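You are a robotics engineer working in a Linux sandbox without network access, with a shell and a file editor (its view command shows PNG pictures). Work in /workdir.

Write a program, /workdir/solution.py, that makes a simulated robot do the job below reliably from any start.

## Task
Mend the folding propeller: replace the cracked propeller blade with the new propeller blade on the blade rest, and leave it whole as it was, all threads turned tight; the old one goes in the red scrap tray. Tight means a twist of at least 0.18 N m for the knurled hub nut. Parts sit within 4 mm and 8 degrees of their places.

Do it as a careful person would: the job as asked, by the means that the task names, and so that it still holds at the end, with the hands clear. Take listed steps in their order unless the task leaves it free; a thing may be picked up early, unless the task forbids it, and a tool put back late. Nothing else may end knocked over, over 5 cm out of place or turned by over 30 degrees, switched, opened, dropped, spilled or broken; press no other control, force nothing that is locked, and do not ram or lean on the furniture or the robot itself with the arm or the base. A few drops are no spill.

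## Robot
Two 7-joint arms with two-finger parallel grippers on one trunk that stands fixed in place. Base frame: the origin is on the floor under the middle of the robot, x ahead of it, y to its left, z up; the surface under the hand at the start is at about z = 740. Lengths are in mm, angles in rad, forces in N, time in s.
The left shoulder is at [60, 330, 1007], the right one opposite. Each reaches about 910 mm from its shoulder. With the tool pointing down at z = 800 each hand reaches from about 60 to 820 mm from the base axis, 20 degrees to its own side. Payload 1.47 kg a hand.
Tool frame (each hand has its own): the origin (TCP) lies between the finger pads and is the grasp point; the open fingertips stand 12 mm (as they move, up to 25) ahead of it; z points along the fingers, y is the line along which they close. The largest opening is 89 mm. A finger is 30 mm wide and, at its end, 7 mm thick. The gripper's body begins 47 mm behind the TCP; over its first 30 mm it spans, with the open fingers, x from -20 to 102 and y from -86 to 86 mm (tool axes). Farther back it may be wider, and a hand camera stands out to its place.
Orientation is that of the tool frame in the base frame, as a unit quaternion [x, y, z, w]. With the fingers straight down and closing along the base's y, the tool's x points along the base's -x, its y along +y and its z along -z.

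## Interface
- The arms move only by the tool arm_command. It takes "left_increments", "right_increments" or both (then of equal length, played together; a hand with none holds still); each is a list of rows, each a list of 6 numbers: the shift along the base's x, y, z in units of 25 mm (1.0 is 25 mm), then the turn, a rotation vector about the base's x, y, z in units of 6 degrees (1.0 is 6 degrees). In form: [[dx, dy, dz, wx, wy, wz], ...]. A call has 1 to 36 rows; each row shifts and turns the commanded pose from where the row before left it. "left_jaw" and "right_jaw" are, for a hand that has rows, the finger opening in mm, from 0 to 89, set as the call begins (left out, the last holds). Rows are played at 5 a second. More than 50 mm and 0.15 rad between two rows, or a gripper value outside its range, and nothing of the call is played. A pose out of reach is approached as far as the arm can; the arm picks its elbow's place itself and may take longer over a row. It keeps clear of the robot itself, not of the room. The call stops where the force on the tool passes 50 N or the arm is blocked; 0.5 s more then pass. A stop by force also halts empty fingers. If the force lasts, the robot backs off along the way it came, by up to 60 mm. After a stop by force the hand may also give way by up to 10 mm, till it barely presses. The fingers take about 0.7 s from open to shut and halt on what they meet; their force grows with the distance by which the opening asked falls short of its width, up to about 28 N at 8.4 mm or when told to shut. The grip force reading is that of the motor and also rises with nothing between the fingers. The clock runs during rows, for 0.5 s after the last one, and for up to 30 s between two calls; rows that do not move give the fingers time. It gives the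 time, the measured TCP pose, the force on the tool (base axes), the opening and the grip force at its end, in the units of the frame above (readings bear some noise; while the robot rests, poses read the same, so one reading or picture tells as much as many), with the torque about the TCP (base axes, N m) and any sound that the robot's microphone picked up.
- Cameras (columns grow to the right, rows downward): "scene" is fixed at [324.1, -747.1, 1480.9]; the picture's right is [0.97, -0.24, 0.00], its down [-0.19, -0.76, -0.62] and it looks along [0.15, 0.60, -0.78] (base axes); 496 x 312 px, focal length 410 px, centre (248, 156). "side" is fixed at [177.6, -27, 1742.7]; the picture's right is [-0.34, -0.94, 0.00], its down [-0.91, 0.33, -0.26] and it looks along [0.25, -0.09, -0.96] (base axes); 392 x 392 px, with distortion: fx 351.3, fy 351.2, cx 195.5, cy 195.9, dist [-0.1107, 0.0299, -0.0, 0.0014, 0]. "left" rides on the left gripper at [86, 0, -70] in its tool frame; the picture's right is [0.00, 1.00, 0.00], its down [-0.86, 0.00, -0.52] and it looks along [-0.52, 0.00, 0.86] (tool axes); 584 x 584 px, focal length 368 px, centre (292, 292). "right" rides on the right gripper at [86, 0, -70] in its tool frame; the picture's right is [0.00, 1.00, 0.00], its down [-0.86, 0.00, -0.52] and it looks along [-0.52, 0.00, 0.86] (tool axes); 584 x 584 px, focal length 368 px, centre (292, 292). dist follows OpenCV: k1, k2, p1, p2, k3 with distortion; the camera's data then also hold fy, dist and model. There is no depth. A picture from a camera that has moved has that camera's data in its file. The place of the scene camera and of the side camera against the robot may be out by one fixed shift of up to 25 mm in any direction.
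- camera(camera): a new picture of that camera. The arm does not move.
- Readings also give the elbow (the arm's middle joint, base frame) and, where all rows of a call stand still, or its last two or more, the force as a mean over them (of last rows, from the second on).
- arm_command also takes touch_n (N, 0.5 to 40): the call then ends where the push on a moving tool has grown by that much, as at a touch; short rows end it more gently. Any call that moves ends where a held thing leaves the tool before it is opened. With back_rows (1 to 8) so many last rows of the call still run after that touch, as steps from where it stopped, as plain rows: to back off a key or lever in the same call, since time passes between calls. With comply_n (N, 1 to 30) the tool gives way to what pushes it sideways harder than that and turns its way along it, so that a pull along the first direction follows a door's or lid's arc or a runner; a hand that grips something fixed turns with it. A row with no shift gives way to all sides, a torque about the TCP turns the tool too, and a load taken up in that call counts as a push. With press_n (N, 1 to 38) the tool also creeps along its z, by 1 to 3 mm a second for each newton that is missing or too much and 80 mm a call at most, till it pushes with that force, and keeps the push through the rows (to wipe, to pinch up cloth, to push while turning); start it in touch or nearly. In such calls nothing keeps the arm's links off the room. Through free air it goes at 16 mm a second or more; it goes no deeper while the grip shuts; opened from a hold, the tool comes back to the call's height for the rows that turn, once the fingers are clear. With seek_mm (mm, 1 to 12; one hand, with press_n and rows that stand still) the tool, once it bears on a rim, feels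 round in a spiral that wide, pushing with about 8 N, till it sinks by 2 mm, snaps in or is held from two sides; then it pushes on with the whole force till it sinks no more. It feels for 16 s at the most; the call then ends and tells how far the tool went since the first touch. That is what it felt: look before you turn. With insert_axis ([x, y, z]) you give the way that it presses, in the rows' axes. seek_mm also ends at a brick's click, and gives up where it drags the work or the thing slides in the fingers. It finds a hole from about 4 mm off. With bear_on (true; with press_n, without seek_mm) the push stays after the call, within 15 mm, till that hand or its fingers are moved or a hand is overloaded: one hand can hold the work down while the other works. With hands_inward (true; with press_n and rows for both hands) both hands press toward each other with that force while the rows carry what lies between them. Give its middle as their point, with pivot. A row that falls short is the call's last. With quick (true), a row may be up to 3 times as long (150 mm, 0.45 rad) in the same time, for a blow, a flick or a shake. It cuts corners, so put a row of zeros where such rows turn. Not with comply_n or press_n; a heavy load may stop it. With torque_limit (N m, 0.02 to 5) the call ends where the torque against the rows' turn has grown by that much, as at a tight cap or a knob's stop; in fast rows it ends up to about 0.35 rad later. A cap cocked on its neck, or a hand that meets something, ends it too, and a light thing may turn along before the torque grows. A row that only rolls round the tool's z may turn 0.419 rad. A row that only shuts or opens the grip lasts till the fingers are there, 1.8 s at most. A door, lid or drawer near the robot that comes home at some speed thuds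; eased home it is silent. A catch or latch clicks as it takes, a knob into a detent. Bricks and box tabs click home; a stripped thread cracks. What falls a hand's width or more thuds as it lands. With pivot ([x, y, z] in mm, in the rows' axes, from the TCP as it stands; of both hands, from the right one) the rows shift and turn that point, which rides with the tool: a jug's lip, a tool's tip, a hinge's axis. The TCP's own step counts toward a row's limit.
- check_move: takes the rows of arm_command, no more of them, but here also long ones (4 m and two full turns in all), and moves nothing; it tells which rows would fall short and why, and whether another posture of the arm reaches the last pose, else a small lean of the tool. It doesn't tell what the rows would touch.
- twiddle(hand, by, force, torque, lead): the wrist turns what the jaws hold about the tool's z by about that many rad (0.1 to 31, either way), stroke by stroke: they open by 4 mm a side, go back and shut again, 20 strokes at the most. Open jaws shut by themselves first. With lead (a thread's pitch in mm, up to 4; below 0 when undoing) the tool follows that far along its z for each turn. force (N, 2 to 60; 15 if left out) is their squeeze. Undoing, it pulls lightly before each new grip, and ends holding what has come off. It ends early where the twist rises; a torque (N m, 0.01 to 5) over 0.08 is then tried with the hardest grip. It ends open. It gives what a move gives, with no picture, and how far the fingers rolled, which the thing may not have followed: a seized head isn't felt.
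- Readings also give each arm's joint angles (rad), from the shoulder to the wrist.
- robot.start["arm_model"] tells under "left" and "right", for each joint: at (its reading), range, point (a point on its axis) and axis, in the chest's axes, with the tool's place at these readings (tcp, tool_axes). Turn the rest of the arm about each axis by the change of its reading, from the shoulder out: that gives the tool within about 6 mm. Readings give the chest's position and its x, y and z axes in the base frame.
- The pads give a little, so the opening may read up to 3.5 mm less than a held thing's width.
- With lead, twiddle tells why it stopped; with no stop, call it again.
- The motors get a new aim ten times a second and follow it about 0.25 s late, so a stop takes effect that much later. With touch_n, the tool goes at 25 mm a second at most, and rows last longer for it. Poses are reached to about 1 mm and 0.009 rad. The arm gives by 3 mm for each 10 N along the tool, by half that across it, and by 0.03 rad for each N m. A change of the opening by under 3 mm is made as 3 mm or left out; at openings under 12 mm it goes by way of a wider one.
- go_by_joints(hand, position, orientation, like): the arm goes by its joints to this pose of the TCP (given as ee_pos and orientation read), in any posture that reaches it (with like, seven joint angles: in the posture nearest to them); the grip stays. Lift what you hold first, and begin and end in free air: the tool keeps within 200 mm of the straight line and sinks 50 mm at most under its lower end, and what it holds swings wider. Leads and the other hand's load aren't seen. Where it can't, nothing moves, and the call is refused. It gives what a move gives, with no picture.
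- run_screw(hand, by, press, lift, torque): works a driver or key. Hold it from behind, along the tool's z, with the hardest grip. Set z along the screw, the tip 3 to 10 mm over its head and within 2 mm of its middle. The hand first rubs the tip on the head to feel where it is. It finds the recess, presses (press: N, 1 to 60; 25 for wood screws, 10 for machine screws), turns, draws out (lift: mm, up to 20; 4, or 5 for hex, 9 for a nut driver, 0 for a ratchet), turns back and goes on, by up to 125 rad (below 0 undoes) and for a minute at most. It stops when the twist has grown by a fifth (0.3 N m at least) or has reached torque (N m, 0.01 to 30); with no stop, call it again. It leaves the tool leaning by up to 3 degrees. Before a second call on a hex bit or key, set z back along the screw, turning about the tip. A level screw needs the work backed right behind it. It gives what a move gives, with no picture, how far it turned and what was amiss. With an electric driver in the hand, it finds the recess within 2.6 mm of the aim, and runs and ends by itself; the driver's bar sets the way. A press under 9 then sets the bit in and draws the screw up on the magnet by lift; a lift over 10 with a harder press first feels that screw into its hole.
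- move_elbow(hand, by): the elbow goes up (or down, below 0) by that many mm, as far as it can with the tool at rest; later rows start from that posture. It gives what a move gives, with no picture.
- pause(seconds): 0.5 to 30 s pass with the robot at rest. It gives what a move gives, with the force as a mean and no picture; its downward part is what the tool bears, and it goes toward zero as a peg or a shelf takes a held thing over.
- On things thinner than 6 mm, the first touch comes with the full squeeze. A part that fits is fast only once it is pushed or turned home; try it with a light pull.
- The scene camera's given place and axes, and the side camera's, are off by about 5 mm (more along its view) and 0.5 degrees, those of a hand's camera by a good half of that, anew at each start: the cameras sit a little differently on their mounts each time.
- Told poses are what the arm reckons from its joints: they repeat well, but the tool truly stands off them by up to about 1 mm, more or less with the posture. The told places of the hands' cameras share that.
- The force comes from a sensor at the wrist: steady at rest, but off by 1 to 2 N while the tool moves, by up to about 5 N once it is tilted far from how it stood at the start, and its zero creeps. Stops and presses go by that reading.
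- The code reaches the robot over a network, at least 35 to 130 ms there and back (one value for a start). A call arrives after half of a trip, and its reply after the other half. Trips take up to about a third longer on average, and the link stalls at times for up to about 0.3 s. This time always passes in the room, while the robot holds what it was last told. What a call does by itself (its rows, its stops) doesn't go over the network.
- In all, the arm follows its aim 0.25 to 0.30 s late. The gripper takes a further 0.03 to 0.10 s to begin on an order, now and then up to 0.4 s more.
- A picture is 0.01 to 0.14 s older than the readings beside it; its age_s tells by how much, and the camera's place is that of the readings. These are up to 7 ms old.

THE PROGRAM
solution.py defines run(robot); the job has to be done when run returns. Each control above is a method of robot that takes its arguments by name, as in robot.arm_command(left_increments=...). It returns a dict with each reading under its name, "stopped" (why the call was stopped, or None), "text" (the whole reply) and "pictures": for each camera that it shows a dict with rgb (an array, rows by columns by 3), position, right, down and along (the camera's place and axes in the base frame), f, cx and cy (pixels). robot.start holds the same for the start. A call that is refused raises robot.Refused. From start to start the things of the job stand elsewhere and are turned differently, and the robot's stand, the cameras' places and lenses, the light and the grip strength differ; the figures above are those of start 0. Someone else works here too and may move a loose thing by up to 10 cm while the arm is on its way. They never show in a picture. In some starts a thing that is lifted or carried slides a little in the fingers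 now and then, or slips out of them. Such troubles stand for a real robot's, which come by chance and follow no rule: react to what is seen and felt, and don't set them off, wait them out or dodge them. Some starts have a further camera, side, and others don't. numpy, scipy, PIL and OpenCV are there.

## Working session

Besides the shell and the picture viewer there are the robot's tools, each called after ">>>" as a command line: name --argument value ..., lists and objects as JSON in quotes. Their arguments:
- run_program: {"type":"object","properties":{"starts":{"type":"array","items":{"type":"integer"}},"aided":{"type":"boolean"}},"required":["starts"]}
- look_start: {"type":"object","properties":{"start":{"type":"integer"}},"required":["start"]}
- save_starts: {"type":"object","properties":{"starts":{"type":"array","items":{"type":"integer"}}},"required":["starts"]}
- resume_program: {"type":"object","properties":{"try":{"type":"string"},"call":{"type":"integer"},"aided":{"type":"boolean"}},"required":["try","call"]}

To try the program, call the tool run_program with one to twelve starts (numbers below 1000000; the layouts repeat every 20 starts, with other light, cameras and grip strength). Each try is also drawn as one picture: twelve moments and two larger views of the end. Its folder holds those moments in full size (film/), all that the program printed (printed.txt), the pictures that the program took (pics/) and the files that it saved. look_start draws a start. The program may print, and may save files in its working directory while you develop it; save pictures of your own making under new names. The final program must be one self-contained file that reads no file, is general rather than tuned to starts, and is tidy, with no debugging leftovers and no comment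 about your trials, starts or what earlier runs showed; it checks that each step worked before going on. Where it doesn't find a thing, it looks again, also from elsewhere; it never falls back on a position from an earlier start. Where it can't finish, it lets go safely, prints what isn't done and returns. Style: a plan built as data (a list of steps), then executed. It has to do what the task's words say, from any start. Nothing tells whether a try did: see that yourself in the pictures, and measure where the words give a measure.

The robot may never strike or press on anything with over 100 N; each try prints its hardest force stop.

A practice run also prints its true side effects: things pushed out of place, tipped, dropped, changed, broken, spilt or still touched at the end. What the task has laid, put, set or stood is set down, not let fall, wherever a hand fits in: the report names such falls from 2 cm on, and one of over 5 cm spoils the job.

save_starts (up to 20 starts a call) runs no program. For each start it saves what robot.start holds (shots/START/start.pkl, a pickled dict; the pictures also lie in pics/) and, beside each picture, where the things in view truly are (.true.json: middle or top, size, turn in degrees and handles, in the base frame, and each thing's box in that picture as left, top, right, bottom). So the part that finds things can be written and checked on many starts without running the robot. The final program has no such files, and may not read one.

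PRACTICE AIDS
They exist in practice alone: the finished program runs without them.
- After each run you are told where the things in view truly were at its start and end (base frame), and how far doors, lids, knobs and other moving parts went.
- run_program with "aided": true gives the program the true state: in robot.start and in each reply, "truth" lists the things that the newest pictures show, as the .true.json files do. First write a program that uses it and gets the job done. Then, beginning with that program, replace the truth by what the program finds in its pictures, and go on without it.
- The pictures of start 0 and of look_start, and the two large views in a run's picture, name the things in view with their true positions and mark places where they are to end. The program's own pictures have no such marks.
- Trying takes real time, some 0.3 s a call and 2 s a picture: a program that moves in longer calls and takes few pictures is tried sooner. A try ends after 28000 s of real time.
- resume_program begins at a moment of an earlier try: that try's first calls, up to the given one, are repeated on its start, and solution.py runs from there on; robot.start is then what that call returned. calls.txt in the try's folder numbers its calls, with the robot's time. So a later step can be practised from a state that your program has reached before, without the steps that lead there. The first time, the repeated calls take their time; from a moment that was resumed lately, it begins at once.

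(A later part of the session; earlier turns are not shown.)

>>> run_program --starts '[41,42,43,44,45,46,47,48,50,51,52,53]'

```text
start 41: the program ran to its end; ended at 706 s after 213 calls; force stops 0; side effects: none; picture: runs/015_start41/film.png
truly, at the start (base frame, mm): motor stand middle [540.0, -175.0, 795.0], turned -70.0 degrees; propeller blade middle [334.0, -400.0, 751.0], turned -89.0 degrees; propeller blade middle [504.0, -75.0, 804.0], turned 110.0 degrees; blade clamp middle [540.0, -175.0, 817.0], turned -70.0 degrees; spinner cap middle [540.0, -175.0, 842.0], turned -70.0 degrees; cracked propeller blade middle [576.0, -275.0, 804.0], turned -70.0 degrees; red scrap tray top [316.0, 225.0, 744.0], turned -85.0 degrees; blade rest middle [369.0, -362.0, 751.0], turned -103.0 degrees; red scrap tray middle [316.0, 225.0, 755.0], turned -85.0 degrees; leaflet middle [756.0, -106.0, 873.0], turned -91.0 degrees; orange t-shirt middle [754.0, -558.0, 786.0], its own corners (two of the hem, then the upper outer ends) [[852.0, -601.0, 742.0], [820.0, -583.0, 741.0], [851.0, -519.0, 770.0], [850.0, -533.0, 744.0]], the middle of its top edge [695.0, -537.0, 819.0], 12% lying open
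truly, at the end (base frame, mm): motor stand middle [540.0, -175.0, 795.0], turned -70.0 degrees; propeller blade middle [576.0, -275.0, 804.0], turned -70.0 degrees; propeller blade middle [505.0, -75.0, 804.0], turned 109.0 degrees; blade clamp middle [540.0, -176.0, 817.0], turned -71.0 degrees; spinner cap middle [540.0, -175.0, 842.0], turned -70.0 degrees; cracked propeller blade middle [315.0, 225.0, 748.0], turned -85.0 degrees; red scrap tray top [316.0, 225.0, 744.0], turned -85.0 degrees; leaflet middle [756.0, -106.0, 873.0], turned -91.0 degrees; blade rest middle [368.0, -362.0, 751.0], turned -101.0 degrees
The propeller is mended, and the cracked blade is in the scrap tray.

start 42: the program ran to its end; ended at 748 s after 230 calls; force stops 0; side effects: none; picture: runs/015_start42/film.png
truly, at the start (base frame, mm): motor stand middle [343.0, -52.0, 795.0], turned -106.0 degrees; propeller blade middle [330.0, -268.0, 753.0], turned -99.0 degrees; propeller blade middle [372.0, 51.0, 804.0], turned 74.0 degrees; blade clamp middle [343.0, -52.0, 817.0], turned -106.0 degrees; spinner cap middle [343.0, -52.0, 842.0], turned -106.0 degrees; cracked propeller blade middle [314.0, -154.0, 804.0], turned -106.0 degrees; red scrap tray top [347.0, 217.0, 744.0], turned -80.0 degrees; blade rest middle [328.0, -274.0, 751.0], turned -99.0 degrees; red scrap tray middle [347.0, 217.0, 755.0], turned -80.0 degrees; leaflet middle [761.0, -41.0, 873.0], turned -95.0 degrees
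truly, at the end (base frame, mm): motor stand middle [343.0, -52.0, 795.0], turned -106.0 degrees; propeller blade middle [314.0, -154.0, 804.0], turned -106.0 degrees; propeller blade middle [371.0, 50.0, 804.0], turned 75.0 degrees; blade clamp middle [343.0, -52.0, 817.0], turned -106.0 degrees; spinner cap middle [343.0, -52.0, 842.0], turned -76.0 degrees; cracked propeller blade middle [345.0, 206.0, 748.0], turned -84.0 degrees; red scrap tray top [347.0, 217.0, 744.0], turned -80.0 degrees; blade rest middle [328.0, -274.0, 751.0], turned -99.0 degrees; red scrap tray middle [347.0, 217.0, 755.0], turned -80.0 degrees; leaflet middle [761.0, -41.0, 873.0], turned -95.0 degrees
The propeller is mended, and the cracked blade is in the scrap tray.

start 43: the program ran to its end; ended at 720 s after 225 calls; force stops 0; side effects: none; picture: runs/015_start43/film.png
truly, at the start (base frame, mm): motor stand middle [414.0, -230.0, 795.0], turned -87.0 degrees; propeller blade middle [406.0, -477.0, 753.0], turned -116.0 degrees; propeller blade middle [409.0, -124.0, 804.0], turned 93.0 degrees; blade clamp middle [414.0, -231.0, 817.0], turned -87.0 degrees; spinner cap middle [414.0, -230.0, 842.0], turned -87.0 degrees; cracked propeller blade middle [419.0, -337.0, 804.0], turned -87.0 degrees; red scrap tray top [362.0, 43.0, 744.0], turned -87.0 degrees; blade rest middle [403.0, -482.0, 751.0], turned -116.0 degrees; red scrap tray middle [362.0, 43.0, 755.0], turned -87.0 degrees; leaflet middle [787.0, -344.0, 873.0], turned -95.0 degrees
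truly, at the end (base frame, mm): motor stand middle [412.0, -232.0, 795.0], turned -87.0 degrees; propeller blade middle [417.0, -338.0, 804.0], turned -87.0 degrees; propeller blade middle [407.0, -126.0, 804.0], turned 93.0 degrees; blade clamp middle [412.0, -231.0, 817.0], turned -87.0 degrees; spinner cap middle [412.0, -232.0, 842.0], turned -88.0 degrees; cracked propeller blade middle [353.0, 32.0, 748.0], turned -95.0 degrees; red scrap tray top [362.0, 43.0, 744.0], turned -88.0 degrees; blade rest middle [404.0, -482.0, 751.0], turned -117.0 degrees; red scrap tray middle [362.0, 43.0, 755.0], turned -88.0 degrees; leaflet middle [787.0, -344.0, 873.0], turned -95.0 degrees
The propeller is mended, and the cracked blade is in the scrap tray.

start 44: the program ran to its end; ended at 721 s after 229 calls; force stops 0; side effects: none; picture: runs/015_start44/film.png
truly, at the start (base frame, mm): motor stand middle [334.0, -205.0, 795.0], turned -100.0 degrees; propeller blade middle [291.0, -423.0, 753.0], turned -61.0 degrees; propeller blade middle [353.0, -100.0, 804.0], turned 80.0 degrees; blade clamp middle [334.0, -205.0, 817.0], turned -100.0 degrees; spinner cap middle [334.0, -205.0, 842.0], turned -100.0 degrees; cracked propeller blade middle [315.0, -310.0, 804.0], turned -100.0 degrees; red scrap tray top [286.0, 44.0, 744.0], turned -97.0 degrees; red scrap tray middle [286.0, 44.0, 755.0], turned -97.0 degrees; leaflet middle [700.0, -228.0, 873.0], turned -110.0 degrees; blade rest middle [293.0, -428.0, 751.0], turned -61.0 degrees; chequered cloth middle [738.0, 169.0, 768.0], its own corners [[625.0, 227.0, 747.0], [640.0, 149.0, 743.0], [801.0, 46.0, 749.0], [891.0, 163.0, 756.0]], 20% lying open
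truly, at the end (base frame, mm): motor stand middle [334.0, -206.0, 795.0], turned -100.0 degrees; propeller blade middle [314.0, -310.0, 804.0], turned -101.0 degrees; propeller blade middle [353.0, -101.0, 804.0], turned 80.0 degrees; blade clamp middle [334.0, -205.0, 817.0], turned -100.0 degrees; spinner cap middle [334.0, -206.0, 842.0], turned -101.0 degrees; cracked propeller blade middle [286.0, 42.0, 748.0], turned -97.0 degrees; red scrap tray top [286.0, 44.0, 744.0], turned -97.0 degrees; blade rest middle [293.0, -428.0, 751.0], turned -62.0 degrees; red scrap tray middle [286.0, 44.0, 755.0], turned -97.0 degrees; leaflet middle [700.0, -228.0, 873.0], turned -110.0 degrees
The propeller is mended, and the cracked blade is in the scrap tray.

start 45: the program ran to its end; ended at 703 s after 220 calls; force stops 0; side effects: none; picture: runs/015_start45/film.png
truly, at the start (base frame, mm): motor stand middle [506.0, -180.0, 795.0], turned -89.0 degrees; propeller blade middle [276.0, -357.0, 753.0], turned -106.0 degrees; propeller blade middle [504.0, -74.0, 804.0], turned 91.0 degrees; blade clamp middle [506.0, -180.0, 817.0], turned -89.0 degrees; spinner cap middle [506.0, -180.0, 842.0], turned -89.0 degrees; cracked propeller blade middle [507.0, -287.0, 804.0], turned -89.0 degrees; red scrap tray top [273.0, 174.0, 744.0], turned -97.0 degrees; red scrap tray middle [273.0, 174.0, 755.0], turned -97.0 degrees; blade rest middle [274.0, -362.0, 751.0], turned -106.0 degrees; leaflet middle [739.0, -90.0, 873.0], turned -88.0 degrees; chequered cloth middle [738.0, 269.0, 768.0], its own corners [[625.0, 327.0, 747.0], [640.0, 249.0, 743.0], [801.0, 146.0, 749.0], [891.0, 263.0, 756.0]], 20% lying open
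truly, at the end (base frame, mm): motor stand middle [506.0, -180.0, 795.0], turned -89.0 degrees; propeller blade middle [507.0, -287.0, 804.0], turned -89.0 degrees; propeller blade middle [505.0, -74.0, 804.0], turned 90.0 degrees; blade clamp middle [506.0, -181.0, 817.0], turned -89.0 degrees; spinner cap middle [506.0, -180.0, 842.0], turned -101.0 degrees; cracked propeller blade middle [271.0, 163.0, 748.0], turned -97.0 degrees; red scrap tray top [273.0, 174.0, 744.0], turned -97.0 degrees; leaflet middle [739.0, -90.0, 873.0], turned -88.0 degrees; blade rest middle [273.0, -362.0, 751.0], turned -106.0 degrees
While trying to put the blade clamp back: the blade clamp slipped out of the fingers.
The propeller is mended, and the cracked blade is in the scrap tray.

start 46: the program ran to its end; ended at 733 s after 222 calls; force stops 0; side effects: none; picture: runs/015_start46/film.png
truly, at the start (base frame, mm): motor stand middle [598.0, -174.0, 795.0], turned -103.0 degrees; propeller blade middle [348.0, -337.0, 744.0], turned -120.0 degrees; propeller blade middle [622.0, -70.0, 804.0], turned 77.0 degrees; blade clamp middle [598.0, -174.0, 817.0], turned -103.0 degrees; spinner cap middle [598.0, -174.0, 842.0], turned -103.0 degrees; cracked propeller blade middle [574.0, -277.0, 804.0], turned -103.0 degrees; red scrap tray top [388.0, 74.0, 744.0], turned -90.0 degrees; red scrap tray middle [388.0, 74.0, 755.0], turned -90.0 degrees; blade rest middle [400.0, -463.0, 751.0], turned -115.0 degrees
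truly, at the end (base frame, mm): motor stand middle [598.0, -174.0, 795.0], turned -103.0 degrees; propeller blade middle [573.0, -277.0, 804.0], turned -103.0 degrees; propeller blade middle [622.0, -70.0, 804.0], turned 77.0 degrees; blade clamp middle [598.0, -173.0, 817.0], turned -104.0 degrees; spinner cap middle [598.0, -174.0, 842.0], turned -103.0 degrees; cracked propeller blade middle [394.0, 73.0, 748.0], turned -85.0 degrees; red scrap tray top [388.0, 74.0, 744.0], turned -90.0 degrees; leaflet middle [817.0, -291.0, 873.0], turned -96.0 degrees; red scrap tray middle [388.0, 74.0, 755.0], turned -90.0 degrees; blade rest middle [400.0, -463.0, 751.0], turned -115.0 degrees
The propeller is mended, and the cracked blade is in the scrap tray.

start 47: the program ran to its end; ended at 722 s after 232 calls; force stops 0; side effects: none; picture: runs/015_start47/film.png
truly, at the start (base frame, mm): motor stand middle [384.0, -132.0, 795.0], turned -103.0 degrees; propeller blade middle [407.0, -381.0, 753.0], turned -92.0 degrees; propeller blade middle [408.0, -29.0, 804.0], turned 77.0 degrees; blade clamp middle [384.0, -132.0, 817.0], turned -103.0 degrees; spinner cap middle [384.0, -132.0, 842.0], turned -103.0 degrees; cracked propeller blade middle [359.0, -236.0, 804.0], turned -103.0 degrees; red scrap tray top [392.0, 135.0, 744.0], turned -70.0 degrees; red scrap tray middle [392.0, 135.0, 755.0], turned -70.0 degrees; blade rest middle [406.0, -386.0, 751.0], turned -92.0 degrees
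truly, at the end (base frame, mm): motor stand middle [384.0, -133.0, 795.0], turned -103.0 degrees; propeller blade middle [359.0, -236.0, 804.0], turned -104.0 degrees; propeller blade middle [408.0, -29.0, 804.0], turned 77.0 degrees; blade clamp middle [384.0, -132.0, 817.0], turned -104.0 degrees; spinner cap middle [384.0, -133.0, 842.0], turned -113.0 degrees; cracked propeller blade middle [383.0, 141.0, 748.0], turned -78.0 degrees; red scrap tray top [392.0, 135.0, 744.0], turned -70.0 degrees; blade rest middle [407.0, -386.0, 751.0], turned -93.0 degrees; red scrap tray middle [392.0, 135.0, 755.0], turned -70.0 degrees
While trying to put the cracked blade in the scrap tray: the cracked blade is not to be made out in the fingers.
The propeller is mended, and the cracked blade is in the scrap tray.

start 48: the program ran to its end; ended at 393 s after 126 calls; force stops 0; side effects: none; picture: runs/015_start48/film.png
truly, at the start (base frame, mm): motor stand middle [431.0, -351.0, 795.0], turned -44.0 degrees; propeller blade middle [288.0, -494.0, 753.0], turned -90.0 degrees; propeller blade middle [354.0, -277.0, 804.0], turned 136.0 degrees; blade clamp middle [431.0, -351.0, 817.0], turned -44.0 degrees; spinner cap middle [431.0, -351.0, 842.0], turned -44.0 degrees; cracked propeller blade middle [508.0, -425.0, 804.0], turned -44.0 degrees; red scrap tray top [298.0, 36.0, 744.0], turned -84.0 degrees; red scrap tray middle [298.0, 36.0, 755.0], turned -84.0 degrees; blade rest middle [287.0, -500.0, 751.0], turned -90.0 degrees; chequered cloth middle [738.0, 119.0, 768.0], its own corners [[625.0, 177.0, 747.0], [640.0, 99.0, 743.0], [801.0, -5.0, 749.0], [891.0, 113.0, 756.0]], 20% lying open; leaflet middle [746.0, -313.0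, 873.0], turned -96.0 degrees
truly, at the end (base frame, mm): motor stand middle [431.0, -351.0, 795.0], turned -44.0 degrees; propeller blade middle [288.0, -494.0, 753.0], turned -90.0 degrees; propeller blade middle [354.0, -278.0, 800.0], turned 137.0 degrees; blade clamp middle [544.0, -132.0, 747.0], turned -43.0 degrees; knurled hub nut middle [484.0, -191.0, 747.0], turned -74.0 degrees; spinner cap middle [556.0, -228.0, 763.0], turned -44.0 degrees; cracked propeller blade middle [549.0, -380.0, 748.0], turned -59.0 degrees; red scrap tray top [298.0, 36.0, 744.0], turned -84.0 degrees; leaflet middle [746.0, -313.0, 873.0], turned -96.0 degrees; blade rest middle [287.0, -500.0, 751.0], turned -90.0 degrees
While trying to put the cracked blade in the scrap tray: the cracked blade slipped out of the fingers.
While trying to put the cracked blade in the scrap tray: the fingers met something over the cracked blade.
While trying to put the cracked blade in the scrap tray: the fingers met something over the cracked blade.
While trying to put the cracked blade in the scrap tray: the fingers met something over the cracked blade.
While trying to put the cracked blade in the scrap tray: the fingers met something over the cracked blade.
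Not done: put the cracked blade in the scrap tray; put the new blade on its pin; set the new blade straight; set the other blade straight; put the blade clamp back; put the hub nut back and tighten it; snap the spinner cap back on.

start 50: the program ran to its end; ended at 696 s after 216 calls; force stops 0; side effects: none; picture: runs/015_start50/film.png
truly, at the start (base frame, mm): motor stand middle [463.0, -144.0, 795.0], turned -105.0 degrees; propeller blade middle [286.0, -312.0, 753.0], turned -118.0 degrees; propeller blade middle [490.0, -41.0, 804.0], turned 75.0 degrees; blade clamp middle [463.0, -144.0, 817.0], turned -105.0 degrees; spinner cap middle [463.0, -144.0, 842.0], turned -105.0 degrees; cracked propeller blade middle [436.0, -247.0, 804.0], turned -105.0 degrees; red scrap tray top [289.0, 285.0, 744.0], turned -99.0 degrees; red scrap tray middle [289.0, 285.0, 755.0], turned -99.0 degrees; blade rest middle [283.0, -316.0, 751.0], turned -119.0 degrees; leaflet middle [739.0, -127.0, 873.0], turned -105.0 degrees; chequered cloth middle [738.0, 319.0, 768.0], its own corners [[625.0, 377.0, 747.0], [640.0, 299.0, 743.0], [801.0, 196.0, 749.0], [891.0, 313.0, 756.0]], 20% lying open
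truly, at the end (base frame, mm): motor stand middle [463.0, -144.0, 795.0], turned -105.0 degrees; propeller blade middle [436.0, -247.0, 804.0], turned -105.0 degrees; propeller blade middle [490.0, -41.0, 804.0], turned 75.0 degrees; blade clamp middle [463.0, -144.0, 817.0], turned -105.0 degrees; spinner cap middle [463.0, -144.0, 842.0], turned -105.0 degrees; cracked propeller blade middle [276.0, 289.0, 748.0], turned 90.0 degrees; red scrap tray top [289.0, 285.0, 744.0], turned -99.0 degrees; leaflet middle [739.0, -127.0, 873.0], turned -105.0 degrees; blade rest middle [283.0, -316.0, 751.0], turned -119.0 degrees
The propeller is mended, and the cracked blade is in the scrap tray.

start 51: the program ran to its end; ended at 801 s after 245 calls; force stops 0; side effects: none; picture: runs/015_start51/film.png
truly, at the start (base frame, mm): motor stand middle [450.0, -56.0, 795.0], turned -38.0 degrees; propeller blade middle [311.0, -319.0, 753.0], turned -94.0 degrees; propeller blade middle [366.0, 9.0, 804.0], turned 142.0 degrees; blade clamp middle [450.0, -56.0, 817.0], turned -38.0 degrees; spinner cap middle [450.0, -56.0, 842.0], turned -38.0 degrees; cracked propeller blade middle [534.0, -121.0, 804.0], turned -38.0 degrees; red scrap tray top [338.0, 233.0, 744.0], turned -101.0 degrees; red scrap tray middle [338.0, 233.0, 755.0], turned -101.0 degrees; blade rest middle [311.0, -324.0, 751.0], turned -95.0 degrees; chequered cloth middle [788.0, 269.0, 768.0], its own corners [[675.0, 327.0, 747.0], [690.0, 249.0, 743.0], [851.0, 146.0, 749.0], [941.0, 263.0, 756.0]], 20% lying open
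truly, at the end (base frame, mm): motor stand middle [450.0, -56.0, 795.0], turned -38.0 degrees; propeller blade middle [533.0, -122.0, 804.0], turned -38.0 degrees; propeller blade middle [366.0, 9.0, 804.0], turned 142.0 degrees; blade clamp middle [450.0, -56.0, 817.0], turned -38.0 degrees; spinner cap middle [450.0, -56.0, 842.0], turned -51.0 degrees; cracked propeller blade middle [338.0, 235.0, 748.0], turned 79.0 degrees; red scrap tray top [338.0, 233.0, 744.0], turned -101.0 degrees; leaflet middle [808.0, -79.0, 873.0], turned -93.0 degrees; blade rest middle [310.0, -324.0, 751.0], turned -95.0 degrees; red scrap tray middle [338.0, 233.0, 755.0], turned -101.0 degrees
While trying to put the blade clamp back: the blade clamp slipped out of the fingers.
While trying to put the blade clamp back: the blade clamp slipped out of the fingers.
The propeller is mended, and the cracked blade is in the scrap tray.

start 52: the program ran to its end; ended at 736 s after 224 calls; force stops 0; side effects: none; picture: runs/015_start52/film.png
truly, at the start (base frame, mm): motor stand middle [509.0, -262.0, 795.0], turned -81.0 degrees; propeller blade middle [371.0, -368.0, 753.0], turned -97.0 degrees; propeller blade middle [494.0, -157.0, 804.0], turned 98.0 degrees; blade clamp middle [509.0, -262.0, 817.0], turned -81.0 degrees; spinner cap middle [509.0, -262.0, 842.0], turned -81.0 degrees; cracked propeller blade middle [525.0, -367.0, 804.0], turned -81.0 degrees; red scrap tray top [332.0, 150.0, 744.0], turned -101.0 degrees; blade rest middle [370.0, -374.0, 751.0], turned -98.0 degrees; red scrap tray middle [332.0, 150.0, 755.0], turned -101.0 degrees
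truly, at the end (base frame, mm): motor stand middle [509.0, -262.0, 795.0], turned -81.0 degrees; propeller blade middle [526.0, -367.0, 804.0], turned -81.0 degrees; propeller blade middle [495.0, -157.0, 804.0], turned 98.0 degrees; blade clamp middle [510.0, -262.0, 817.0], turned -82.0 degrees; spinner cap middle [509.0, -262.0, 842.0], turned -81.0 degrees; cracked propeller blade middle [333.0, 149.0, 748.0], turned -101.0 degrees; red scrap tray top [332.0, 150.0, 744.0], turned -101.0 degrees; leaflet middle [752.0, -235.0, 873.0], turned -90.0 degrees; blade rest middle [370.0, -374.0, 751.0], turned -98.0 degrees
The propeller is mended, and the cracked blade is in the scrap tray.

start 53: the program ran to its end; ended at 878 s after 293 calls; force stops 0; side effects: none; picture: runs/015_start53/film.png
truly, at the start (base frame, mm): motor stand middle [425.0, -21.0, 795.0], turned -92.0 degrees; propeller blade middle [244.0, -335.0, 750.0], turned -121.0 degrees; propeller blade middle [429.0, 86.0, 804.0], turned 88.0 degrees; blade clamp middle [425.0, -21.0, 817.0], turned -92.0 degrees; spinner cap middle [425.0, -21.0, 842.0], turned -92.0 degrees; cracked propeller blade middle [422.0, -127.0, 804.0], turned -92.0 degrees; red scrap tray top [284.0, 134.0, 744.0], turned -87.0 degrees; red scrap tray middle [284.0, 134.0, 755.0], turned -87.0 degrees; top plate middle [532.0, 495.0, 764.0], turned -90.0 degrees; chequered cloth middle [738.0, 169.0, 768.0], its own corners [[625.0, 227.0, 747.0], [640.0, 149.0, 743.0], [801.0, 45.0, 749.0], [891.0, 163.0, 756.0]], 20% lying open; thumb nut middle [659.0, 475.0, 756.0], turned 90.0 degrees; blade rest middle [268.0, -426.0, 751.0], turned -95.0 degrees
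truly, at the end (base frame, mm): motor stand middle [424.0, -22.0, 795.0], turned -92.0 degrees; propeller blade middle [422.0, -128.0, 804.0], turned -91.0 degrees; propeller blade middle [428.0, 84.0, 804.0], turned 88.0 degrees; blade clamp middle [424.0, -21.0, 817.0], turned 88.0 degrees; spinner cap middle [424.0, -22.0, 842.0], turned -92.0 degrees; cracked propeller blade middle [284.0, 133.0, 748.0], turned -87.0 degrees; red scrap tray top [284.0, 134.0, 744.0], turned -87.0 degrees; red scrap tray middle [284.0, 134.0, 755.0], turned -87.0 degrees; leaflet middle [739.0, -193.0, 873.0], turned -85.0 degrees; chequered cloth middle [738.0, 169.0, 768.0], its own corners [[625.0, 227.0, 747.0], [640.0, 149.0, 743.0], [801.0, 45.0, 749.0], [891.0, 163.0, 756.0]], 20% lying open
While trying to put the new blade on its pin: the new blade sits badly in the fingers.
The propeller is mended, and the cracked blade is in the scrap tray.
```

```bash
cd /workdir && sed -n '/== put the cracked/,$p' runs/015_start48/log.txt | cut -c1-230 | head -60; for s in 45 51; do echo "#### $s"; sed -n '/== put the blade clamp back/,/== done/p' runs/015_start$s/log.txt | cut -c1-250 | grep -v PIC | head -50; done
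```

```text
== put the cracked blade in the scrap tray
 88 move<rise<travel<look_from                   t=330 [ 543.9 -132.5  914.7   -0.     0.1  -42.9] F=[0.2, -0.1, 0.2] w=60.0 j7=-114  
 89 move<travel<look_from<look_closely           t=332 [ 450.  -370.8  914.3    0.1    0.   -43.5] F=[0.2, 0.0, 0.3] w=39.1 j7=-141  
 90 feel<travel<look_from<look_closely           t=335 [ 449.9 -370.8  879.2    0.1    0.   -43.5] F=[0.3, -0.1, 0.5] w=39.1 j7=-142  
 91 look<look_from<look_closely<find             t=335 [ 449.9 -370.8  879.2    0.1    0.   -43.5] F=[0.3, -0.1, 0.5] w=39.1 j7=-142  
    PIC 21
    FIT BASE check_stand pic21 s=0.92 col=0.60 X=[ 431.  -352.   740.     0.     0.   -43.7] d=[ 0.2 -0.1  0.   0.   0.  -0. ]
    FIT BLADE borne_out pic21 s=0.71 col=0.92 X=[ 450.4 -370.4  798.4    1.1    3.5  -43.8] d=[-0.1 -0.   0.4  1.1  3.5 -0.1]
 92 move<travel<reach_for<take                   t=336 [ 449.9 -370.8  879.3    0.1    0.   -43.5] F=[0.3, -0.1, 0.4] w=39.1 j7=-142  
 93 feel<reach_for<take<bring                    t=339 [ 449.8 -370.3  824.7    0.1    0.   -43.5] F=[0.2, -0.1, 0.1] w=39.1 j7=-142  
 94 set_opening<take<bring                       t=341 [ 450.3 -370.4  824.8    0.3   -0.   -43.8] F=[2.2, 1.0, 0.3] w=22.0 j7=-142  
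 95 feel<take<bring                              t=344 [ 449.6 -370.2  848.7    0.1    0.   -43.8] F=[0.2, -0.1, 0.1] w=22.0 j7=-142  
 96 move<rise<take<bring                         t=345 [ 450.2 -370.6  914.8    0.1    0.   -43.8] F=[0.2, 0.0, 0.3] w=0.0 j7=-141 stopped in row 6 (right hand): the held thing left the tool; the commanded pose is now the measured
PRINT While trying to put the cracked blade in the scrap tray: the cracked blade slipped out of the fingers.
 97 move<travel<look_from<look_closely           t=346 [ 450.2 -370.6  914.5    0.1    0.   -43.8] F=[0.2, -0.1, 0.3] w=38.8 j7=-141  
 98 feel<travel<look_from<look_closely           t=348 [ 450.8 -370.4  879.3    0.1    0.   -43.8] F=[0.1, 0.0, 0.3] w=38.8 j7=-141  
 99 look<look_from<look_closely<find             t=348 [ 450.8 -370.4  879.3    0.1    0.   -43.8] F=[0.1, 0.0, 0.3] w=38.8 j7=-141  
    PIC 22
    FIT BASE check_stand pic22 s=0.98 col=0.59 X=[ 431.1 -352.2  740.     0.     0.   -43.7] d=[ 0.3 -0.2  0.   0.   0.  -0.1]
    FIT BLADE borne_out pic22 s=0.32 col=0.51 X=[ 450.5 -370.5  804.7    1.    -2.8  -44.5] d=[ 0.1 -0.   6.7  0.9 -2.8 -0.8]
    FIT BLADE borne_out pic22 s=0.45 col=0.95 X=[ 754.6 -565.7  737.3    5.3   -3.1  152.2] d=[  2.3   1.1 -10.7   5.3  -3.1   0.3]
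    FIT BLADE borne_out pic22 s=0.32 col=0.61 X=[ 462.3 -415.1  745.3   -7.7   -3.   125.8] d=[ 4.9  3.2 -2.7 -7.8 -2.9 -2.4]
    FIT BLADE borne_out pic22 s=0.32 col=0.94 X=[ 719.1 -560.   745.5   -9.5   -5.   137.6] d=[-1.3 -0.4 -2.5 -9.6 -4.7 -2.8]
    FIT BLADE borne_out pic22 s=0.29 col=0.80 X=[ 387.2 -313.7  747.9   -4.1    7.9  -33.9] d=[ 1.3  1.4 -0.1 -4.   7.9 -1.6]
100 move<rise<travel<look_from                   t=354 [ 450.2 -370.6 1019.7    0.1    0.   -43.8] F=[0.1, 0.0, 0.3] w=38.8 j7=-140  
101 move<travel<look_from<search                 t=355 [ 450.2 -370.6 1019.6    0.1    0.   -43.8] F=[0.1, 0.0, 0.2] w=88.7 j7=-140  
102 look<look_from<search<find                   t=355 [ 450.2 -370.6 1019.6    0.1    0.   -43.8] F=[0.1, 0.0, 0.2] w=88.7 j7=-140  
    PIC 23
    FIT BLADE borne_out pic23 s=0.32 col=0.49 X=[ 450.4 -370.3  792.9  -10.1   -2.9  -37.4] d=[-0.1  0.1 -5.1 -9.9 -3.5  6. ]
    FIT BLADE borne_out pic23 s=0.94 col=0.97 X=[ 287.  -414.5  750.8   -2.6    1.7  -89.8] d=[-1.8  0.8  2.8 -2.6  1.8 -1.7]
    FIT BLADE borne_out pic23 s=0.87 col=0.92 X=[ 505.1 -314.6  744.3  -41.9    2.2  -59.5] d=[  2.4   0.8  -3.7 -41.9   1.9   1.3]
    FIT BLADE borne_out pic23 s=0.40 col=0.84 X=[ 293.  -549.5  760.7   -5.1   -1.2   93.3] d=[-8.2 -3.  12.7 -5.1 -1.3  1.3]
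    FIT BLADE borne_out pic23 s=0.41 col=0.82 X=[ 289.6 -595.3  736.8  -18.7    6.7   93.8] d=[ 14.2  -4.9 -11.2 -19.    5.7   6.8]
103 move<travel<look_from<find                   t=359 [ 505.1 -314.4  929.3   -0.3   -0.2  -59.6] F=[0.3, -0.2, 0.4] w=88.7 j7=-118  
104 look<look_from<find<bring                    t=359 [ 505.1 -314.4  929.3   -0.3   -0.2  -59.6] F=[0.3, -0.2, 0.4] w=88.7 j7=-118  
    PIC 24
    FIT BLADE borne_out pic24 s=0.85 col=0.92 X=[ 504.1 -314.7  747.8  -42.6    2.9  -59.2] d=[-0.6 -2.9  2.  -0.7  0.4  0.7]
105 move<travel<look_from<look_closely           t=361 [ 504.3 -314.1  930.1    0.1   -0.2  -59.1] F=[0.1, 0.2, 0.3] w=38.8 j7=-119  
106 feel<travel<look_from<look_closely           t=366 [ 504.3 -314.2  828.9    0.1   -0.2  -59.1] F=[0.2, 0.2, 0.4] w=38.8 j7=-119  
107 look<look_from<look_closely<find             t=366 [ 504.3 -314.2  828.9    0.1   -0.2  -59.1] F=[0.2, 0.2, 0.4] w=38.8 j7=-119  
    PIC 25
    FIT BLADE borne_out pic25 s=0.81 col=0.92 X=[ 503.9 -314.1  748.6  -42.5    3.   -59.2] d=[-0.7 -0.4  0.7  0.1  0.1  0.1]
108 move<travel<reach_for<take                   t=368 [ 504.  -313.5  828.9    0.1   -0.2  -59. ] F=[0.3, 0.1, 0.4] w=38.8 j7=-119  
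109 feel<reach_for<take<bring                    t=370 [ 504.5 -313.8  796.     0.    -0.3  -59.1] F=[0.0, 0.5, 1.2] w=38.8 j7=-119 stopped in row 9 (right hand): the force on the tool changed by as much as was asked; the commande
PRINT While trying to put the cracked blade in the scrap tray: the fingers met something over the cracked blade.
110 move<rise<travel<look_from                   t=371 [ 503.9 -314.2  830.6    0.1   -0.2  -59.1] F=[0.3, 0.1, 0.4] w=38.8 j7=-119  
111 move<travel<look_from<look_closely           t=372 [ 503.7 -314.1  830.3   -0.1    0.1  -59.3] F=[0.2, 0.1, 0.4] w=38.8 j7=-119  
112 look<look_from<look_closely<find             t=372 [ 503.7 -314.1  830.3   -0.1    0.1  -59.3] F=[0.2, 0.1, 0.4] w=38.8 j7=-119  
    PIC 26
    FIT BLADE borne_out pic26 s=0.82 col=0.92 X=[ 504.3 -314.3  748.3  -42.5    3.   -59.3] d=[ 0.4  0.3 -0.1  0.  -0.  -0.1]
113 move<travel<reach_for<take                   t=374 [ 503.8 -314.1  830.4    0.     0.   -59.3] F=[0.2, 0.0, 0.3] w=38.8 j7=-119  
114 feel<reach_for<take<bring                    t=376 [ 504.8 -314.2  795.9   -0.2    0.1  -59.3] F=[0.1, 0.2, 1.5] w=38.8 j7=-119 stopped in row 10 (right hand): the force on the tool changed by as much as was asked; the command
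PRINT While trying to put the cracked blade in the scrap tray: the fingers met something over the cracked blade.
115 move<rise<travel<look_from                   t=378 [ 504.5 -314.7  829.6   -0.1    0.1  -59.3] F=[0.3, 0.0, 0.4] w=38.8 j7=-119  
116 move<travel<look_from<look_closely           t=379 [ 504.6 -314.6  829.5   -0.1    0.1  -59.3] F=[0.2, 0.0, 0.4] w=38.8 j7=-119  
117 look<look_from<look_closely<find             t=379 [ 504.6 -314.6  829.5   -0.1    0.1  -59.3] F=[0.2, 0.0, 0.4] w=38.8 j7=-119  
    PIC 27
    FIT BLADE borne_out pic27 s=0.79 col=0.92 X=[ 504.2 -314.2  748.5  -42.6    3.   -59.3] d=[-0.1 -0.2  0.1 -0.1  0.1  0.1]
118 move<travel<reach_for<take                   t=380 [ 504.6 -314.6  829.5   -0.1    0.1  -59.3] F=[0.2, 0.0, 0.4] w=38.8 j7=-119  
119 feel<reach_for<take<bring                    t=383 [ 505.1 -314.2  796.1   -0.1    0.1  -59.3] F=[0.3, -0.1, 1.2] w=38.8 j7=-119 stopped in row 9 (right hand): the force on the tool changed by as much as was asked; the command
#### 45
== put the blade clamp back
133 move<rise<travel<look_from                   t=408 [ 505.9 -153.8  915.2   -0.1   -0.2   90.6] F=[-0.2, -0.1, 0.6] w=38.7 j7=111  
134 move<travel<look_from<look_closely           t=414 [448.3  72.4 914.6   0.1  -0.2 -89.4] F=[-0.2, -0.1, 0.4] w=60.0 j7=-36  
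135 feel<travel<look_from<look_closely           t=418 [448.5  71.6 821.6   0.1  -0.2 -89.4] F=[-0.4, -0.3, 0.6] w=60.0 j7=-33  
136 look<look_from<look_closely<find             t=418 [448.5  71.6 821.6   0.1  -0.2 -89.4] F=[-0.4, -0.3, 0.6] w=60.0 j7=-33  
    FIT CLAMP borne_out pic32 s=0.93 col=0.97 X=[447.2  72.  739.4   0.    0.  -89.1] d=[0.1 0.  0.  0.  0.  0.1]
137 move<travel<reach_for<take                   t=419 [448.6  71.7 821.7   0.1  -0.2 -89.4] F=[-0.7, -0.1, 0.6] w=60.0 j7=-33  
138 feel<reach_for<take<bring                    t=422 [448.7  71.7 766.5  -0.2  -0.1 -88.9] F=[-0.5, -0.5, 0.6] w=60.0 j7=-32  
139 set_opening<take<bring                       t=424 [448.4  71.6 766.9  -0.2  -0.1 -88.9] F=[-0.4, -0.7, 0.7] w=44.0 j7=-32  
140 feel<take<bring                              t=428 [448.4  71.5 810.2  -0.3   0.  -88.9] F=[-0.2, 0.1, -0.3] w=44.0 j7=-33  
141 move<rise<take<bring                         t=430 [448.3  71.6 915.8  -0.3   0.  -88.9] F=[-0.1, 0.0, -0.2] w=44.0 j7=-37  
142 look<take<bring                              t=430 [448.3  71.6 915.8  -0.3   0.  -88.9] F=[-0.1, 0.0, -0.2] w=44.0 j7=-37  
    FIT CLAMP measure_grip pic33 s=0.89 col=0.98 X=[447.6  72.2 885.5  -0.2   0.  -88.5] d=[-0.2 -0.5 -3.2 -0.2 -0.1  0.6]
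    GRIP blade clamp [ -0.6  -0.5 -30.3   0.1   0.    0.3]
143 move<travel<look_from<put_on                 t=433 [ 506.8 -181.1  914.7   -0.1   -0.2  -89.7] F=[-0.4, 0.1, -0.1] w=36.8 j7=-70  
PRINT While trying to put the blade clamp back: the blade clamp slipped out of the fingers.
144 move<travel<look_from<look_closely           t=435 [447.4  73.1 914.8  -0.2   0.2 -89.2] F=[0.0, -0.2, 0.5] w=60.0 j7=-37  
145 feel<travel<look_from<look_closely           t=440 [447.4  72.3 821.7  -0.2   0.2 -89.4] F=[0.0, 0.3, 0.4] w=60.0 j7=-34  
146 look<look_from<look_closely<find             t=440 [447.4  72.3 821.7  -0.2   0.2 -89.4] F=[0.0, 0.3, 0.4] w=60.0 j7=-34  
    FIT CLAMP borne_out pic34 s=0.24 col=0.00 X=[452.5  76.5 739.6   0.    0.  -89.9] d=[-4.4  5.4  0.2  0.   0.  -0.8]
    FIT CLAMP borne_out pic34 s=0.00 col=0.00 X=[ 505.9 -179.7  810.     0.     0.   -89.3] d=[ 0. -0.  0.  0.  0. -0.]
    FIT CLAMP borne_out pic34 s=0.31 col=0.00 X=[470.3  19.5 741.    0.    0.  113.4] d=[-6.5 -2.2  1.   0.   0.   3.4]
147 move<rise<travel<look_from                   t=444 [ 447.5   72.2 1021.1   -0.2    0.2  -89.2] F=[0.0, -0.1, 0.4] w=60.0 j7=-39  
148 move<travel<look_from<search                 t=445 [ 447.5   72.2 1021.    -0.2    0.2  -89.2] F=[0.1, -0.1, 0.4] w=88.8 j7=-39  
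149 look<look_from<search<find                   t=445 [ 447.5   72.2 1021.    -0.2    0.2  -89.2] F=[0.1, -0.1, 0.4] w=88.8 j7=-39  
    FIT CLAMP borne_out pic35 s=0.78 col=0.92 X=[ 505.9 -179.8  809.5    0.     0.   -89.2] d=[ 0.   0.  -0.5  0.   0.   0.1]
150 move<travel<look_from<find                   t=447 [ 506.1 -180.3  930.3    0.4    0.2  -89.4] F=[0.0, 0.1, 0.4] w=88.8 j7=-72  
151 look<look_from<find<bring                    t=447 [ 506.1 -180.3  930.3    0.4    0.2  -89.4] F=[0.0, 0.1, 0.4] w=88.8 j7=-72  
    FIT CLAMP borne_out pic36 s=0.87 col=0.98 X=[ 505.8 -179.8  809.9    0.     0.   -89. ] d=[ 0.  -0.1 -0.1  0.   0.   0.3]
152 move<travel<look_from<look_closely           t=448 [ 505.3 -179.4  930.4    0.1    0.1  -89. ] F=[0.2, 0.0, 0.4] w=60.0 j7=-72  
153 feel<travel<look_from<look_closely           t=451 [ 505.4 -179.5  890.8    0.1   -0.1  -89. ] F=[0.3, -0.3, 0.9] w=60.0 j7=-70  
154 look<look_from<look_closely<find             t=451 [ 505.4 -179.5  890.8    0.1   -0.1  -89. ] F=[0.3, -0.3, 0.9] w=60.0 j7=-70  
    FIT BASE check_stand pic37 s=0.81 col=0.50 X=[ 505.8 -180.5  740.     0.     0.   -89.4] d=[ 0.7 -0.1  0.   0.   0.  -0. ]
    FIT CLAMP borne_out pic37 s=0.88 col=0.96 X=[ 505.8 -180.   810.1    0.     0.   -88.9] d=[ 0.3 -0.1  0.1  0.   0.   0.4]
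== done True cpu 0.9
#### 51
== put the blade clamp back
146 move<rise<travel<look_from                   t=460 [427.  -39.4 915.    0.3   0.1 142.1] F=[-0.4, 0.8, -0.2] w=38.7 j7=75  
147 move<travel<look_from<look_closely           t=465 [ 556.2 -347.6  915.5    0.1    0.   -38.3] F=[-0.5, 1.1, 0.3] w=60.1 j7=-149  
148 feel<travel<look_from<look_closely           t=470 [ 556.3 -347.6  819.8    0.1    0.   -38.4] F=[-0.3, 0.8, 0.2] w=60.1 j7=-154  
149 look<look_from<look_closely<find             t=470 [ 556.3 -347.6  819.8    0.1    0.   -38.4] F=[-0.3, 0.8, 0.2] w=60.1 j7=-154  
    FIT CLAMP borne_out pic32 s=0.85 col=0.99 X=[ 556.7 -347.7  739.2    0.     0.   -37.9] d=[-0.1 -0.3 -0.1  0.   0.   0. ]
150 move<travel<reach_for<take                   t=471 [ 556.4 -347.5  820.     0.1    0.   -37.9] F=[-0.3, 0.7, 0.4] w=60.1 j7=-155  
151 feel<reach_for<take<bring                    t=474 [ 556.1 -347.4  765.5    0.1    0.   -37.9] F=[-0.5, 0.6, 0.2] w=60.1 j7=-160  
152 set_opening<take<bring                       t=476 [ 556.1 -347.5  765.4    0.1    0.   -37.9] F=[-0.4, 0.8, 0.2] w=43.9 j7=-159  
153 feel<take<bring                              t=480 [ 556.6 -347.4  808.8    0.1    0.   -37.9] F=[-0.6, 0.8, -0.2] w=8.8 j7=-156 stopped in row 16 (right hand): the held thing left the tool; the commanded pose is now the measured one 
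PRINT While trying to put the blade clamp back: the blade clamp slipped out of the fingers.
154 move<rise<travel<look_from                   t=481 [ 555.9 -347.1  821.1    0.1    0.   -37.9] F=[-0.6, 1.0, 0.0] w=0.0 j7=-155  
155 move<travel<look_from<look_closely           t=482 [ 556.5 -348.4  821.3    0.1   -0.1  -37.9] F=[-0.6, 1.1, 0.3] w=60.1 j7=-155  
156 look<look_from<look_closely<find             t=482 [ 556.5 -348.4  821.3    0.1   -0.1  -37.9] F=[-0.6, 1.1, 0.3] w=60.1 j7=-155  
    FIT CLAMP borne_out pic33 s=0.86 col=0.99 X=[ 560.9 -344.   739.3    0.     0.   -36.6] d=[1.  5.5 0.1 0.  0.  1.3]
157 move<travel<reach_for<take                   t=483 [ 560.9 -343.6  821.2    0.1   -0.1  -36.7] F=[-0.4, 0.7, -0.1] w=60.1 j7=-156  
158 feel<reach_for<take<bring                    t=487 [ 561.1 -343.8  765.5    0.3   -0.   -36.7] F=[-0.5, 0.9, 0.0] w=60.1 j7=-159  
159 set_opening<take<bring                       t=488 [ 561.2 -343.9  765.6    0.1   -0.1  -36.7] F=[-0.5, 1.0, -0.1] w=43.9 j7=-159  
160 feel<take<bring                              t=493 [ 560.7 -344.4  809.1    0.1   -0.1  -36.7] F=[-0.3, 0.8, -0.7] w=36.9 j7=-156  
PRINT While trying to put the blade clamp back: the blade clamp slipped out of the fingers.
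161 move<rise<travel<look_from                   t=494 [ 561.1 -344.   821.5    0.1   -0.1  -36.7] F=[-0.5, 0.8, -0.5] w=36.9 j7=-156  
162 move<travel<look_from<look_closely           t=495 [ 561.2 -344.   821.5    0.1   -0.1  -36.7] F=[-0.5, 0.8, 0.2] w=60.1 j7=-156  
163 look<look_from<look_closely<find             t=495 [ 561.2 -344.   821.5    0.1   -0.1  -36.7] F=[-0.5, 0.8, 0.2] w=60.1 j7=-156  
    FIT CLAMP borne_out pic34 s=0.87 col=1.00 X=[ 558.1 -344.7  739.3    0.     0.   -49.7] d=[ -1.9  -2.2  -0.    0.    0.  -13.1]
164 move<rise<travel<look_from                   t=497 [ 561.2 -343.9  915.1   -0.2    0.2  -36.6] F=[-0.6, 0.7, 0.1] w=60.1 j7=-150  
165 move<travel<look_from<look_closely           t=498 [ 558.  -344.5  915.2   -0.3    0.   -49.4] F=[-0.4, 0.6, 0.1] w=60.1 j7=-137  
166 feel<travel<look_from<look_closely           t=503 [ 558.  -344.1  819.7   -0.2    0.2  -49.4] F=[-0.6, 0.7, 0.3] w=60.1 j7=-143  
167 look<look_from<look_closely<find             t=503 [ 558.  -344.1  819.7   -0.2    0.2  -49.4] F=[-0.6, 0.7, 0.3] w=60.1 j7=-143  
    FIT CLAMP borne_out pic35 s=0.85 col=1.00 X=[ 558.3 -345.   739.2    0.     0.   -49.5] d=[ 0.4 -0.  -0.   0.   0.   0.2]
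168 move<travel<reach_for<take                   t=504 [ 558.  -344.2  819.8   -0.2    0.2  -49.4] F=[-0.6, 0.9, 0.4] w=60.1 j7=-143  
169 feel<reach_for<take<bring                    t=507 [ 557.9 -344.3  765.1   -0.2    0.1  -49.3] F=[-0.5, 0.9, 0.2] w=60.1 j7=-147  
170 set_opening<take<bring                       t=509 [ 558.1 -344.3  765.4   -0.     0.1  -49.3] F=[-0.5, 0.6, 0.0] w=43.9 j7=-147  
171 feel<take<bring                              t=513 [ 559.  -345.   808.6   -0.2    0.1  -49.3] F=[-0.5, 0.9, -0.7] w=43.9 j7=-144  
172 move<rise<take<bring                         t=515 [ 558.6 -345.   913.6   -0.2    0.1  -49.3] F=[-0.3, 0.8, -0.7] w=43.9 j7=-138  
173 look<take<bring                              t=515 [ 558.6 -345.   913.6   -0.2    0.1  -49.3] F=[-0.3, 0.8, -0.7] w=43.9 j7=-138  
    FIT CLAMP measure_grip pic36 s=0.82 col=0.98 X=[ 559.7 -344.6  887.6   -0.4   -0.2  -49.4] d=[-0.3  1.1 -0.1 -0.4 -0.2  0.2]
    GRIP blade clamp [  0.5   1.1 -26.   -0.2  -0.3  -0.1]
174 move<travel<look_from<put_on                 t=518 [448.9 -56.  912.7   0.1   0.3 -37.9] F=[-0.6, 0.8, -0.4] w=43.9 j7=-108  
175 feel<travel<look_from<put_on                 t=520 [449.  -55.9 891.6   0.3   0.3 -38.1] F=[-0.5, 0.6, -0.5] w=43.9 j7=-109  
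176 look<look_from<put_on<bring                  t=520 [449.  -55.9 891.6   0.3   0.3 -38.1] F=[-0.5, 0.6, -0.5] w=43.9 j7=-109  
    FIT CLAMP measure_grip pic37 s=0.80 col=0.99 X=[449.3 -54.9 867.    0.1   0.6 -38.3] d=[-0.7 -0.3  1.4  0.1  0.6 -0.2]
    GRIP blade clamp [ -0.2   0.9 -24.6  -0.2   0.3  -0.3]
    FIT BASE check_stand pic37 s=0.70 col=0.42 X=[449.5 -55.4 740.    0.    0.  -37.9] d=[ 0.4 -0.2  0.   0.   0.   0. ]
177 move<travel<put_on<bring                     t=522 [448.9 -55.8 891.6   0.4  -0.4 -37.5] F=[-0.7, 0.6, -0.6] w=43.9 j7=-108  
178 feel<put_on<bring                            t=523 [448.9 -55.8 877.6   0.4  -0.4 -37.6] F=[-0.6, 0.8, -0.5] w=43.9 j7=-109  
179 feel<put_on<bring                            t=530 [449.4 -55.5 835.7   0.4  -0.4 -37.5] F=[-0.6, 0.7, 0.9] w=43.9 j7=-111 stopped in row 32 (right hand): the force on the tool changed by as much as was asked; the commanded pose now lies on the r
180 set_opening<let_go<put_on<bring              t=531 [449.4 -55.5 835.7   0.4  -0.4 -37.6] F=[-0.5, 0.6, 0.3] w=60.1 j7=-111  
181 move<rise<travel<look_from                   t=533 [449.1 -55.9 891.1   0.4  -0.4 -37.6] F=[-0.4, 0.9, 0.0] w=60.1 j7=-109  
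182 move<travel<look_from<look_closely           t=534 [449.4 -54.4 890.8  -0.1  -0.  -38. ] F=[-0.5, 0.7, 0.1] w=60.1 j7=-109  
183 look<look_from<look_closely<find             t=534 [449.4 -54.4 890.8  -0.1  -0.  -38. ] F=[-0.5, 0.7, 0.1] w=60.1 j7=-109  
```

```bash
cd /workdir && sed -n '/== put the cracked/,/== done/p' runs/015_start47/log.txt | cut -c1-200 | grep -E "FIT|GRIP|PRINT"; echo; grep -E "CLAMP|GRIP blade clamp" runs/015_start53/log.txt | cut -c1-200; grep -h "GRIP" runs/015_*/log.txt | wc -l; cat runs/015_start48/printed.txt | tail -3; ls runs/015_start48
```

```text
    FIT BASE check_stand pic21 s=0.82 col=0.54 X=[ 385.5 -132.9  740.     0.     0.  -103.3] d=[0.4 0.  0.  0.  0.  0.1]
    FIT BLADE borne_out pic21 s=0.77 col=0.89 X=[ 379.4 -158.6  798.5    0.4    3.6 -103.6] d=[-0.1 -0.   0.5  0.4  3.6 -0.3]
    FIT BLADE measure_grip pic22 s=0.41 col=0.46 X=[ 382.5 -149.9  901.5   -2.7    9.   -98.4] d=[-9.9  0.4 12.4 -3.6  5.3  5.3]
PRINT While trying to put the cracked blade in the scrap tray: the cracked blade is not to be made out in the fingers.
    FIT BLADE borne_out pic23 s=0.86 col=0.90 X=[ 556.5 -375.5  741.3   -5.3    2.3 -106.1] d=[ 3.3  1.1  1.3 -5.3  2.4 -2.2]
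    FIT BLADE measure_grip pic24 s=0.86 col=0.62 X=[ 557.3 -376.3  888.7   -2.9    1.5 -106.8] d=[ 0.9  0.9 -0.4  2.5 -0.7 -0.7]
    GRIP cracked blade [  0.7   0.9 -26.5  -2.8   1.6  -0.8]
    FIT TRAY scrap pic25 s=0.84 col=0.74 X=[393.4 135.8 740.    0.    0.  -69.8] d=[-2.6  0.1  0.   0.   0.  -0. ]
    FIT BLADE measure_grip pic25 s=0.87 col=0.51 X=[364.3 215.8 888.5   0.4   0.2 -78. ] d=[-0.2  0.1  0.3  0.4 -0.  -0. ]
    GRIP cracked blade [  0.5   1.  -26.2  -2.5   1.6  -0.9]
    FIT BLADE borne_out pic26 s=0.95 col=0.81 X=[367.6 219.1 745.8  -5.4   2.4 -77.9] d=[-0.1 -0.3  1.8 -5.4  2.4  0.2]

    FIT CLAMP borne_out pic18 s=0.83 col=0.97 X=[425.3 -19.5 810.5   0.    0.  -91.5] d=[ 0.3 -0.9  0.5  0.   0.   0.2]
    FIT CLAMP measure_grip pic19 s=0.87 col=0.97 X=[427.5 -20.4 887.9   0.4   0.  -91.4] d=[ 0.6  0.9 -0.6  0.3  0.1 -0.1]
    GRIP blade clamp [  0.1   0.9 -26.1   0.2   0.    0. ]
    FIT CLAMP borne_out pic20 s=0.92 col=0.99 X=[ 425.  -396.4  739.9    0.     0.   -91.4] d=[ 0.1  0.3 -0.1  0.   0.   0. ]
    FIT CLAMP borne_out pic36 s=0.16 col=0.00 X=[ 424.  -398.4  739.9    0.     0.   -88.8] d=[ 2.  -1.  -0.1  0.   0.   2.6]
    FIT CLAMP borne_out pic36 s=0.00 col=0.00 X=[425.5 -19.1 810.    0.    0.  -91.6] d=[ 0. -0.  0.  0.  0. -0.]
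    FIT CLAMP borne_out pic36 s=0.38 col=1.00 X=[ 359.8 -443.5  740.4    0.     0.    90.3] d=[-4.1  3.5  0.4  0.   0.   0.3]
    FIT CLAMP borne_out pic36 s=0.30 col=0.20 X=[ 361.7 -423.7  740.4    0.     0.    88.6] d=[-2.3  1.7  0.4  0.   0.  -1.4]
    FIT CLAMP borne_out pic36 s=0.31 col=0.42 X=[ 345.6 -423.7  740.     0.     0.   167.5] d=[ 1.7  0.7 -0.   0.   0.  -2.5]
    FIT CLAMP borne_out pic36 s=0.29 col=1.00 X=[ 347.6 -439.8  740.7    0.     0.    49.3] d=[ 1.3  0.8  0.7  0.   0.  -0.7]
    FIT CLAMP borne_out pic37 s=0.00 col=0.00 X=[425.5 -19.1 810.    0.    0.  -91.6] d=[ 0. -0.  0.  0.  0. -0.]
    FIT CLAMP borne_out pic37 s=0.86 col=1.00 X=[ 355.  -447.7  739.1    0.     0.    85.4] d=[-0.4 -0.5 -0.9  0.   0.  -4.6]
    FIT CLAMP borne_out pic37 s=0.86 col=0.99 X=[ 354.8 -448.1  738.3    0.     0.    85.3] d=[15.1  1.7 -1.7  0.   0.  -4.7]
    FIT CLAMP borne_out pic37 s=0.86 col=1.00 X=[ 355.1 -447.5  739.4    0.     0.    85.4] d=[-16.3   1.4  -0.6   0.    0.   -4.6]
    FIT CLAMP borne_out pic37 s=0.33 col=0.57 X=[ 337.9 -457.   740.5    0.     0.   155.6] d=[1.4 2.9 0.5 0.  0.  5.6]
    FIT CLAMP borne_out pic38 s=0.88 col=1.00 X=[ 355.8 -447.9  739.9    0.     0.    85.3] d=[-0.3 -0.7  0.5  0.   0.  -0. ]
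    FIT CLAMP borne_out pic39 s=0.86 col=0.99 X=[ 355.7 -448.4  740.2    0.     0.    85.4] d=[-0.5  0.   0.2  0.   0.   0. ]
    FIT CLAMP measure_grip pic40 s=0.81 col=0.92 X=[ 356.  -448.6  888.7   -0.3   -0.3   85.5] d=[-0.1 -1.2 -0.  -0.2 -0.4  0.1]
    GRIP blade clamp [ -0.5  -1.2 -25.9  -0.2  -0.3   0.1]
    FIT CLAMP measure_grip pic41 s=0.84 col=0.97 X=[427.6 -19.5 867.2  -0.4   0.3 -91.9] d=[-0.3  2.4  0.2 -0.2  0.4 -0. ]
    GRIP blade clamp [ -0.8   1.1 -25.7  -0.4   0.1   0.1]
    FIT CLAMP borne_out pic42 s=0.85 col=0.97 X=[425.7 -20.  810.6   0.    0.  -91.4] d=[-0.3 -0.1  0.6  0.   0.   0.3]
165
While trying to put the cracked blade in the scrap tray: the fingers met something over the cracked blade.
While trying to put the cracked blade in the scrap tray: the fingers met something over the cracked blade.
Not done: put the cracked blade in the scrap tray; put the new blade on its pin; set the new blade straight; set the other blade straight; put the blade clamp back; put the hub nut back and tighten it; snap the spinner cap back on.
calls.txt
film
film.png
log.txt
pics
printed.txt
solution.py
v_001.pkl
v_002.pkl
v_003.pkl
v_004.pkl
v_005.pkl
v_006.pkl
v_007.pkl
v_008.pkl
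v_009.pkl
v_010.pkl
v_011.pkl
v_012.pkl
v_013.pkl
v_014.pkl
v_015.pkl
v_016.pkl
v_017.pkl
v_018.pkl
v_019.pkl
v_020.pkl
v_021.pkl
v_022.pkl
v_023.pkl
v_024.pkl
v_025.pkl
v_026.pkl
v_027.pkl
v_028.pkl
```

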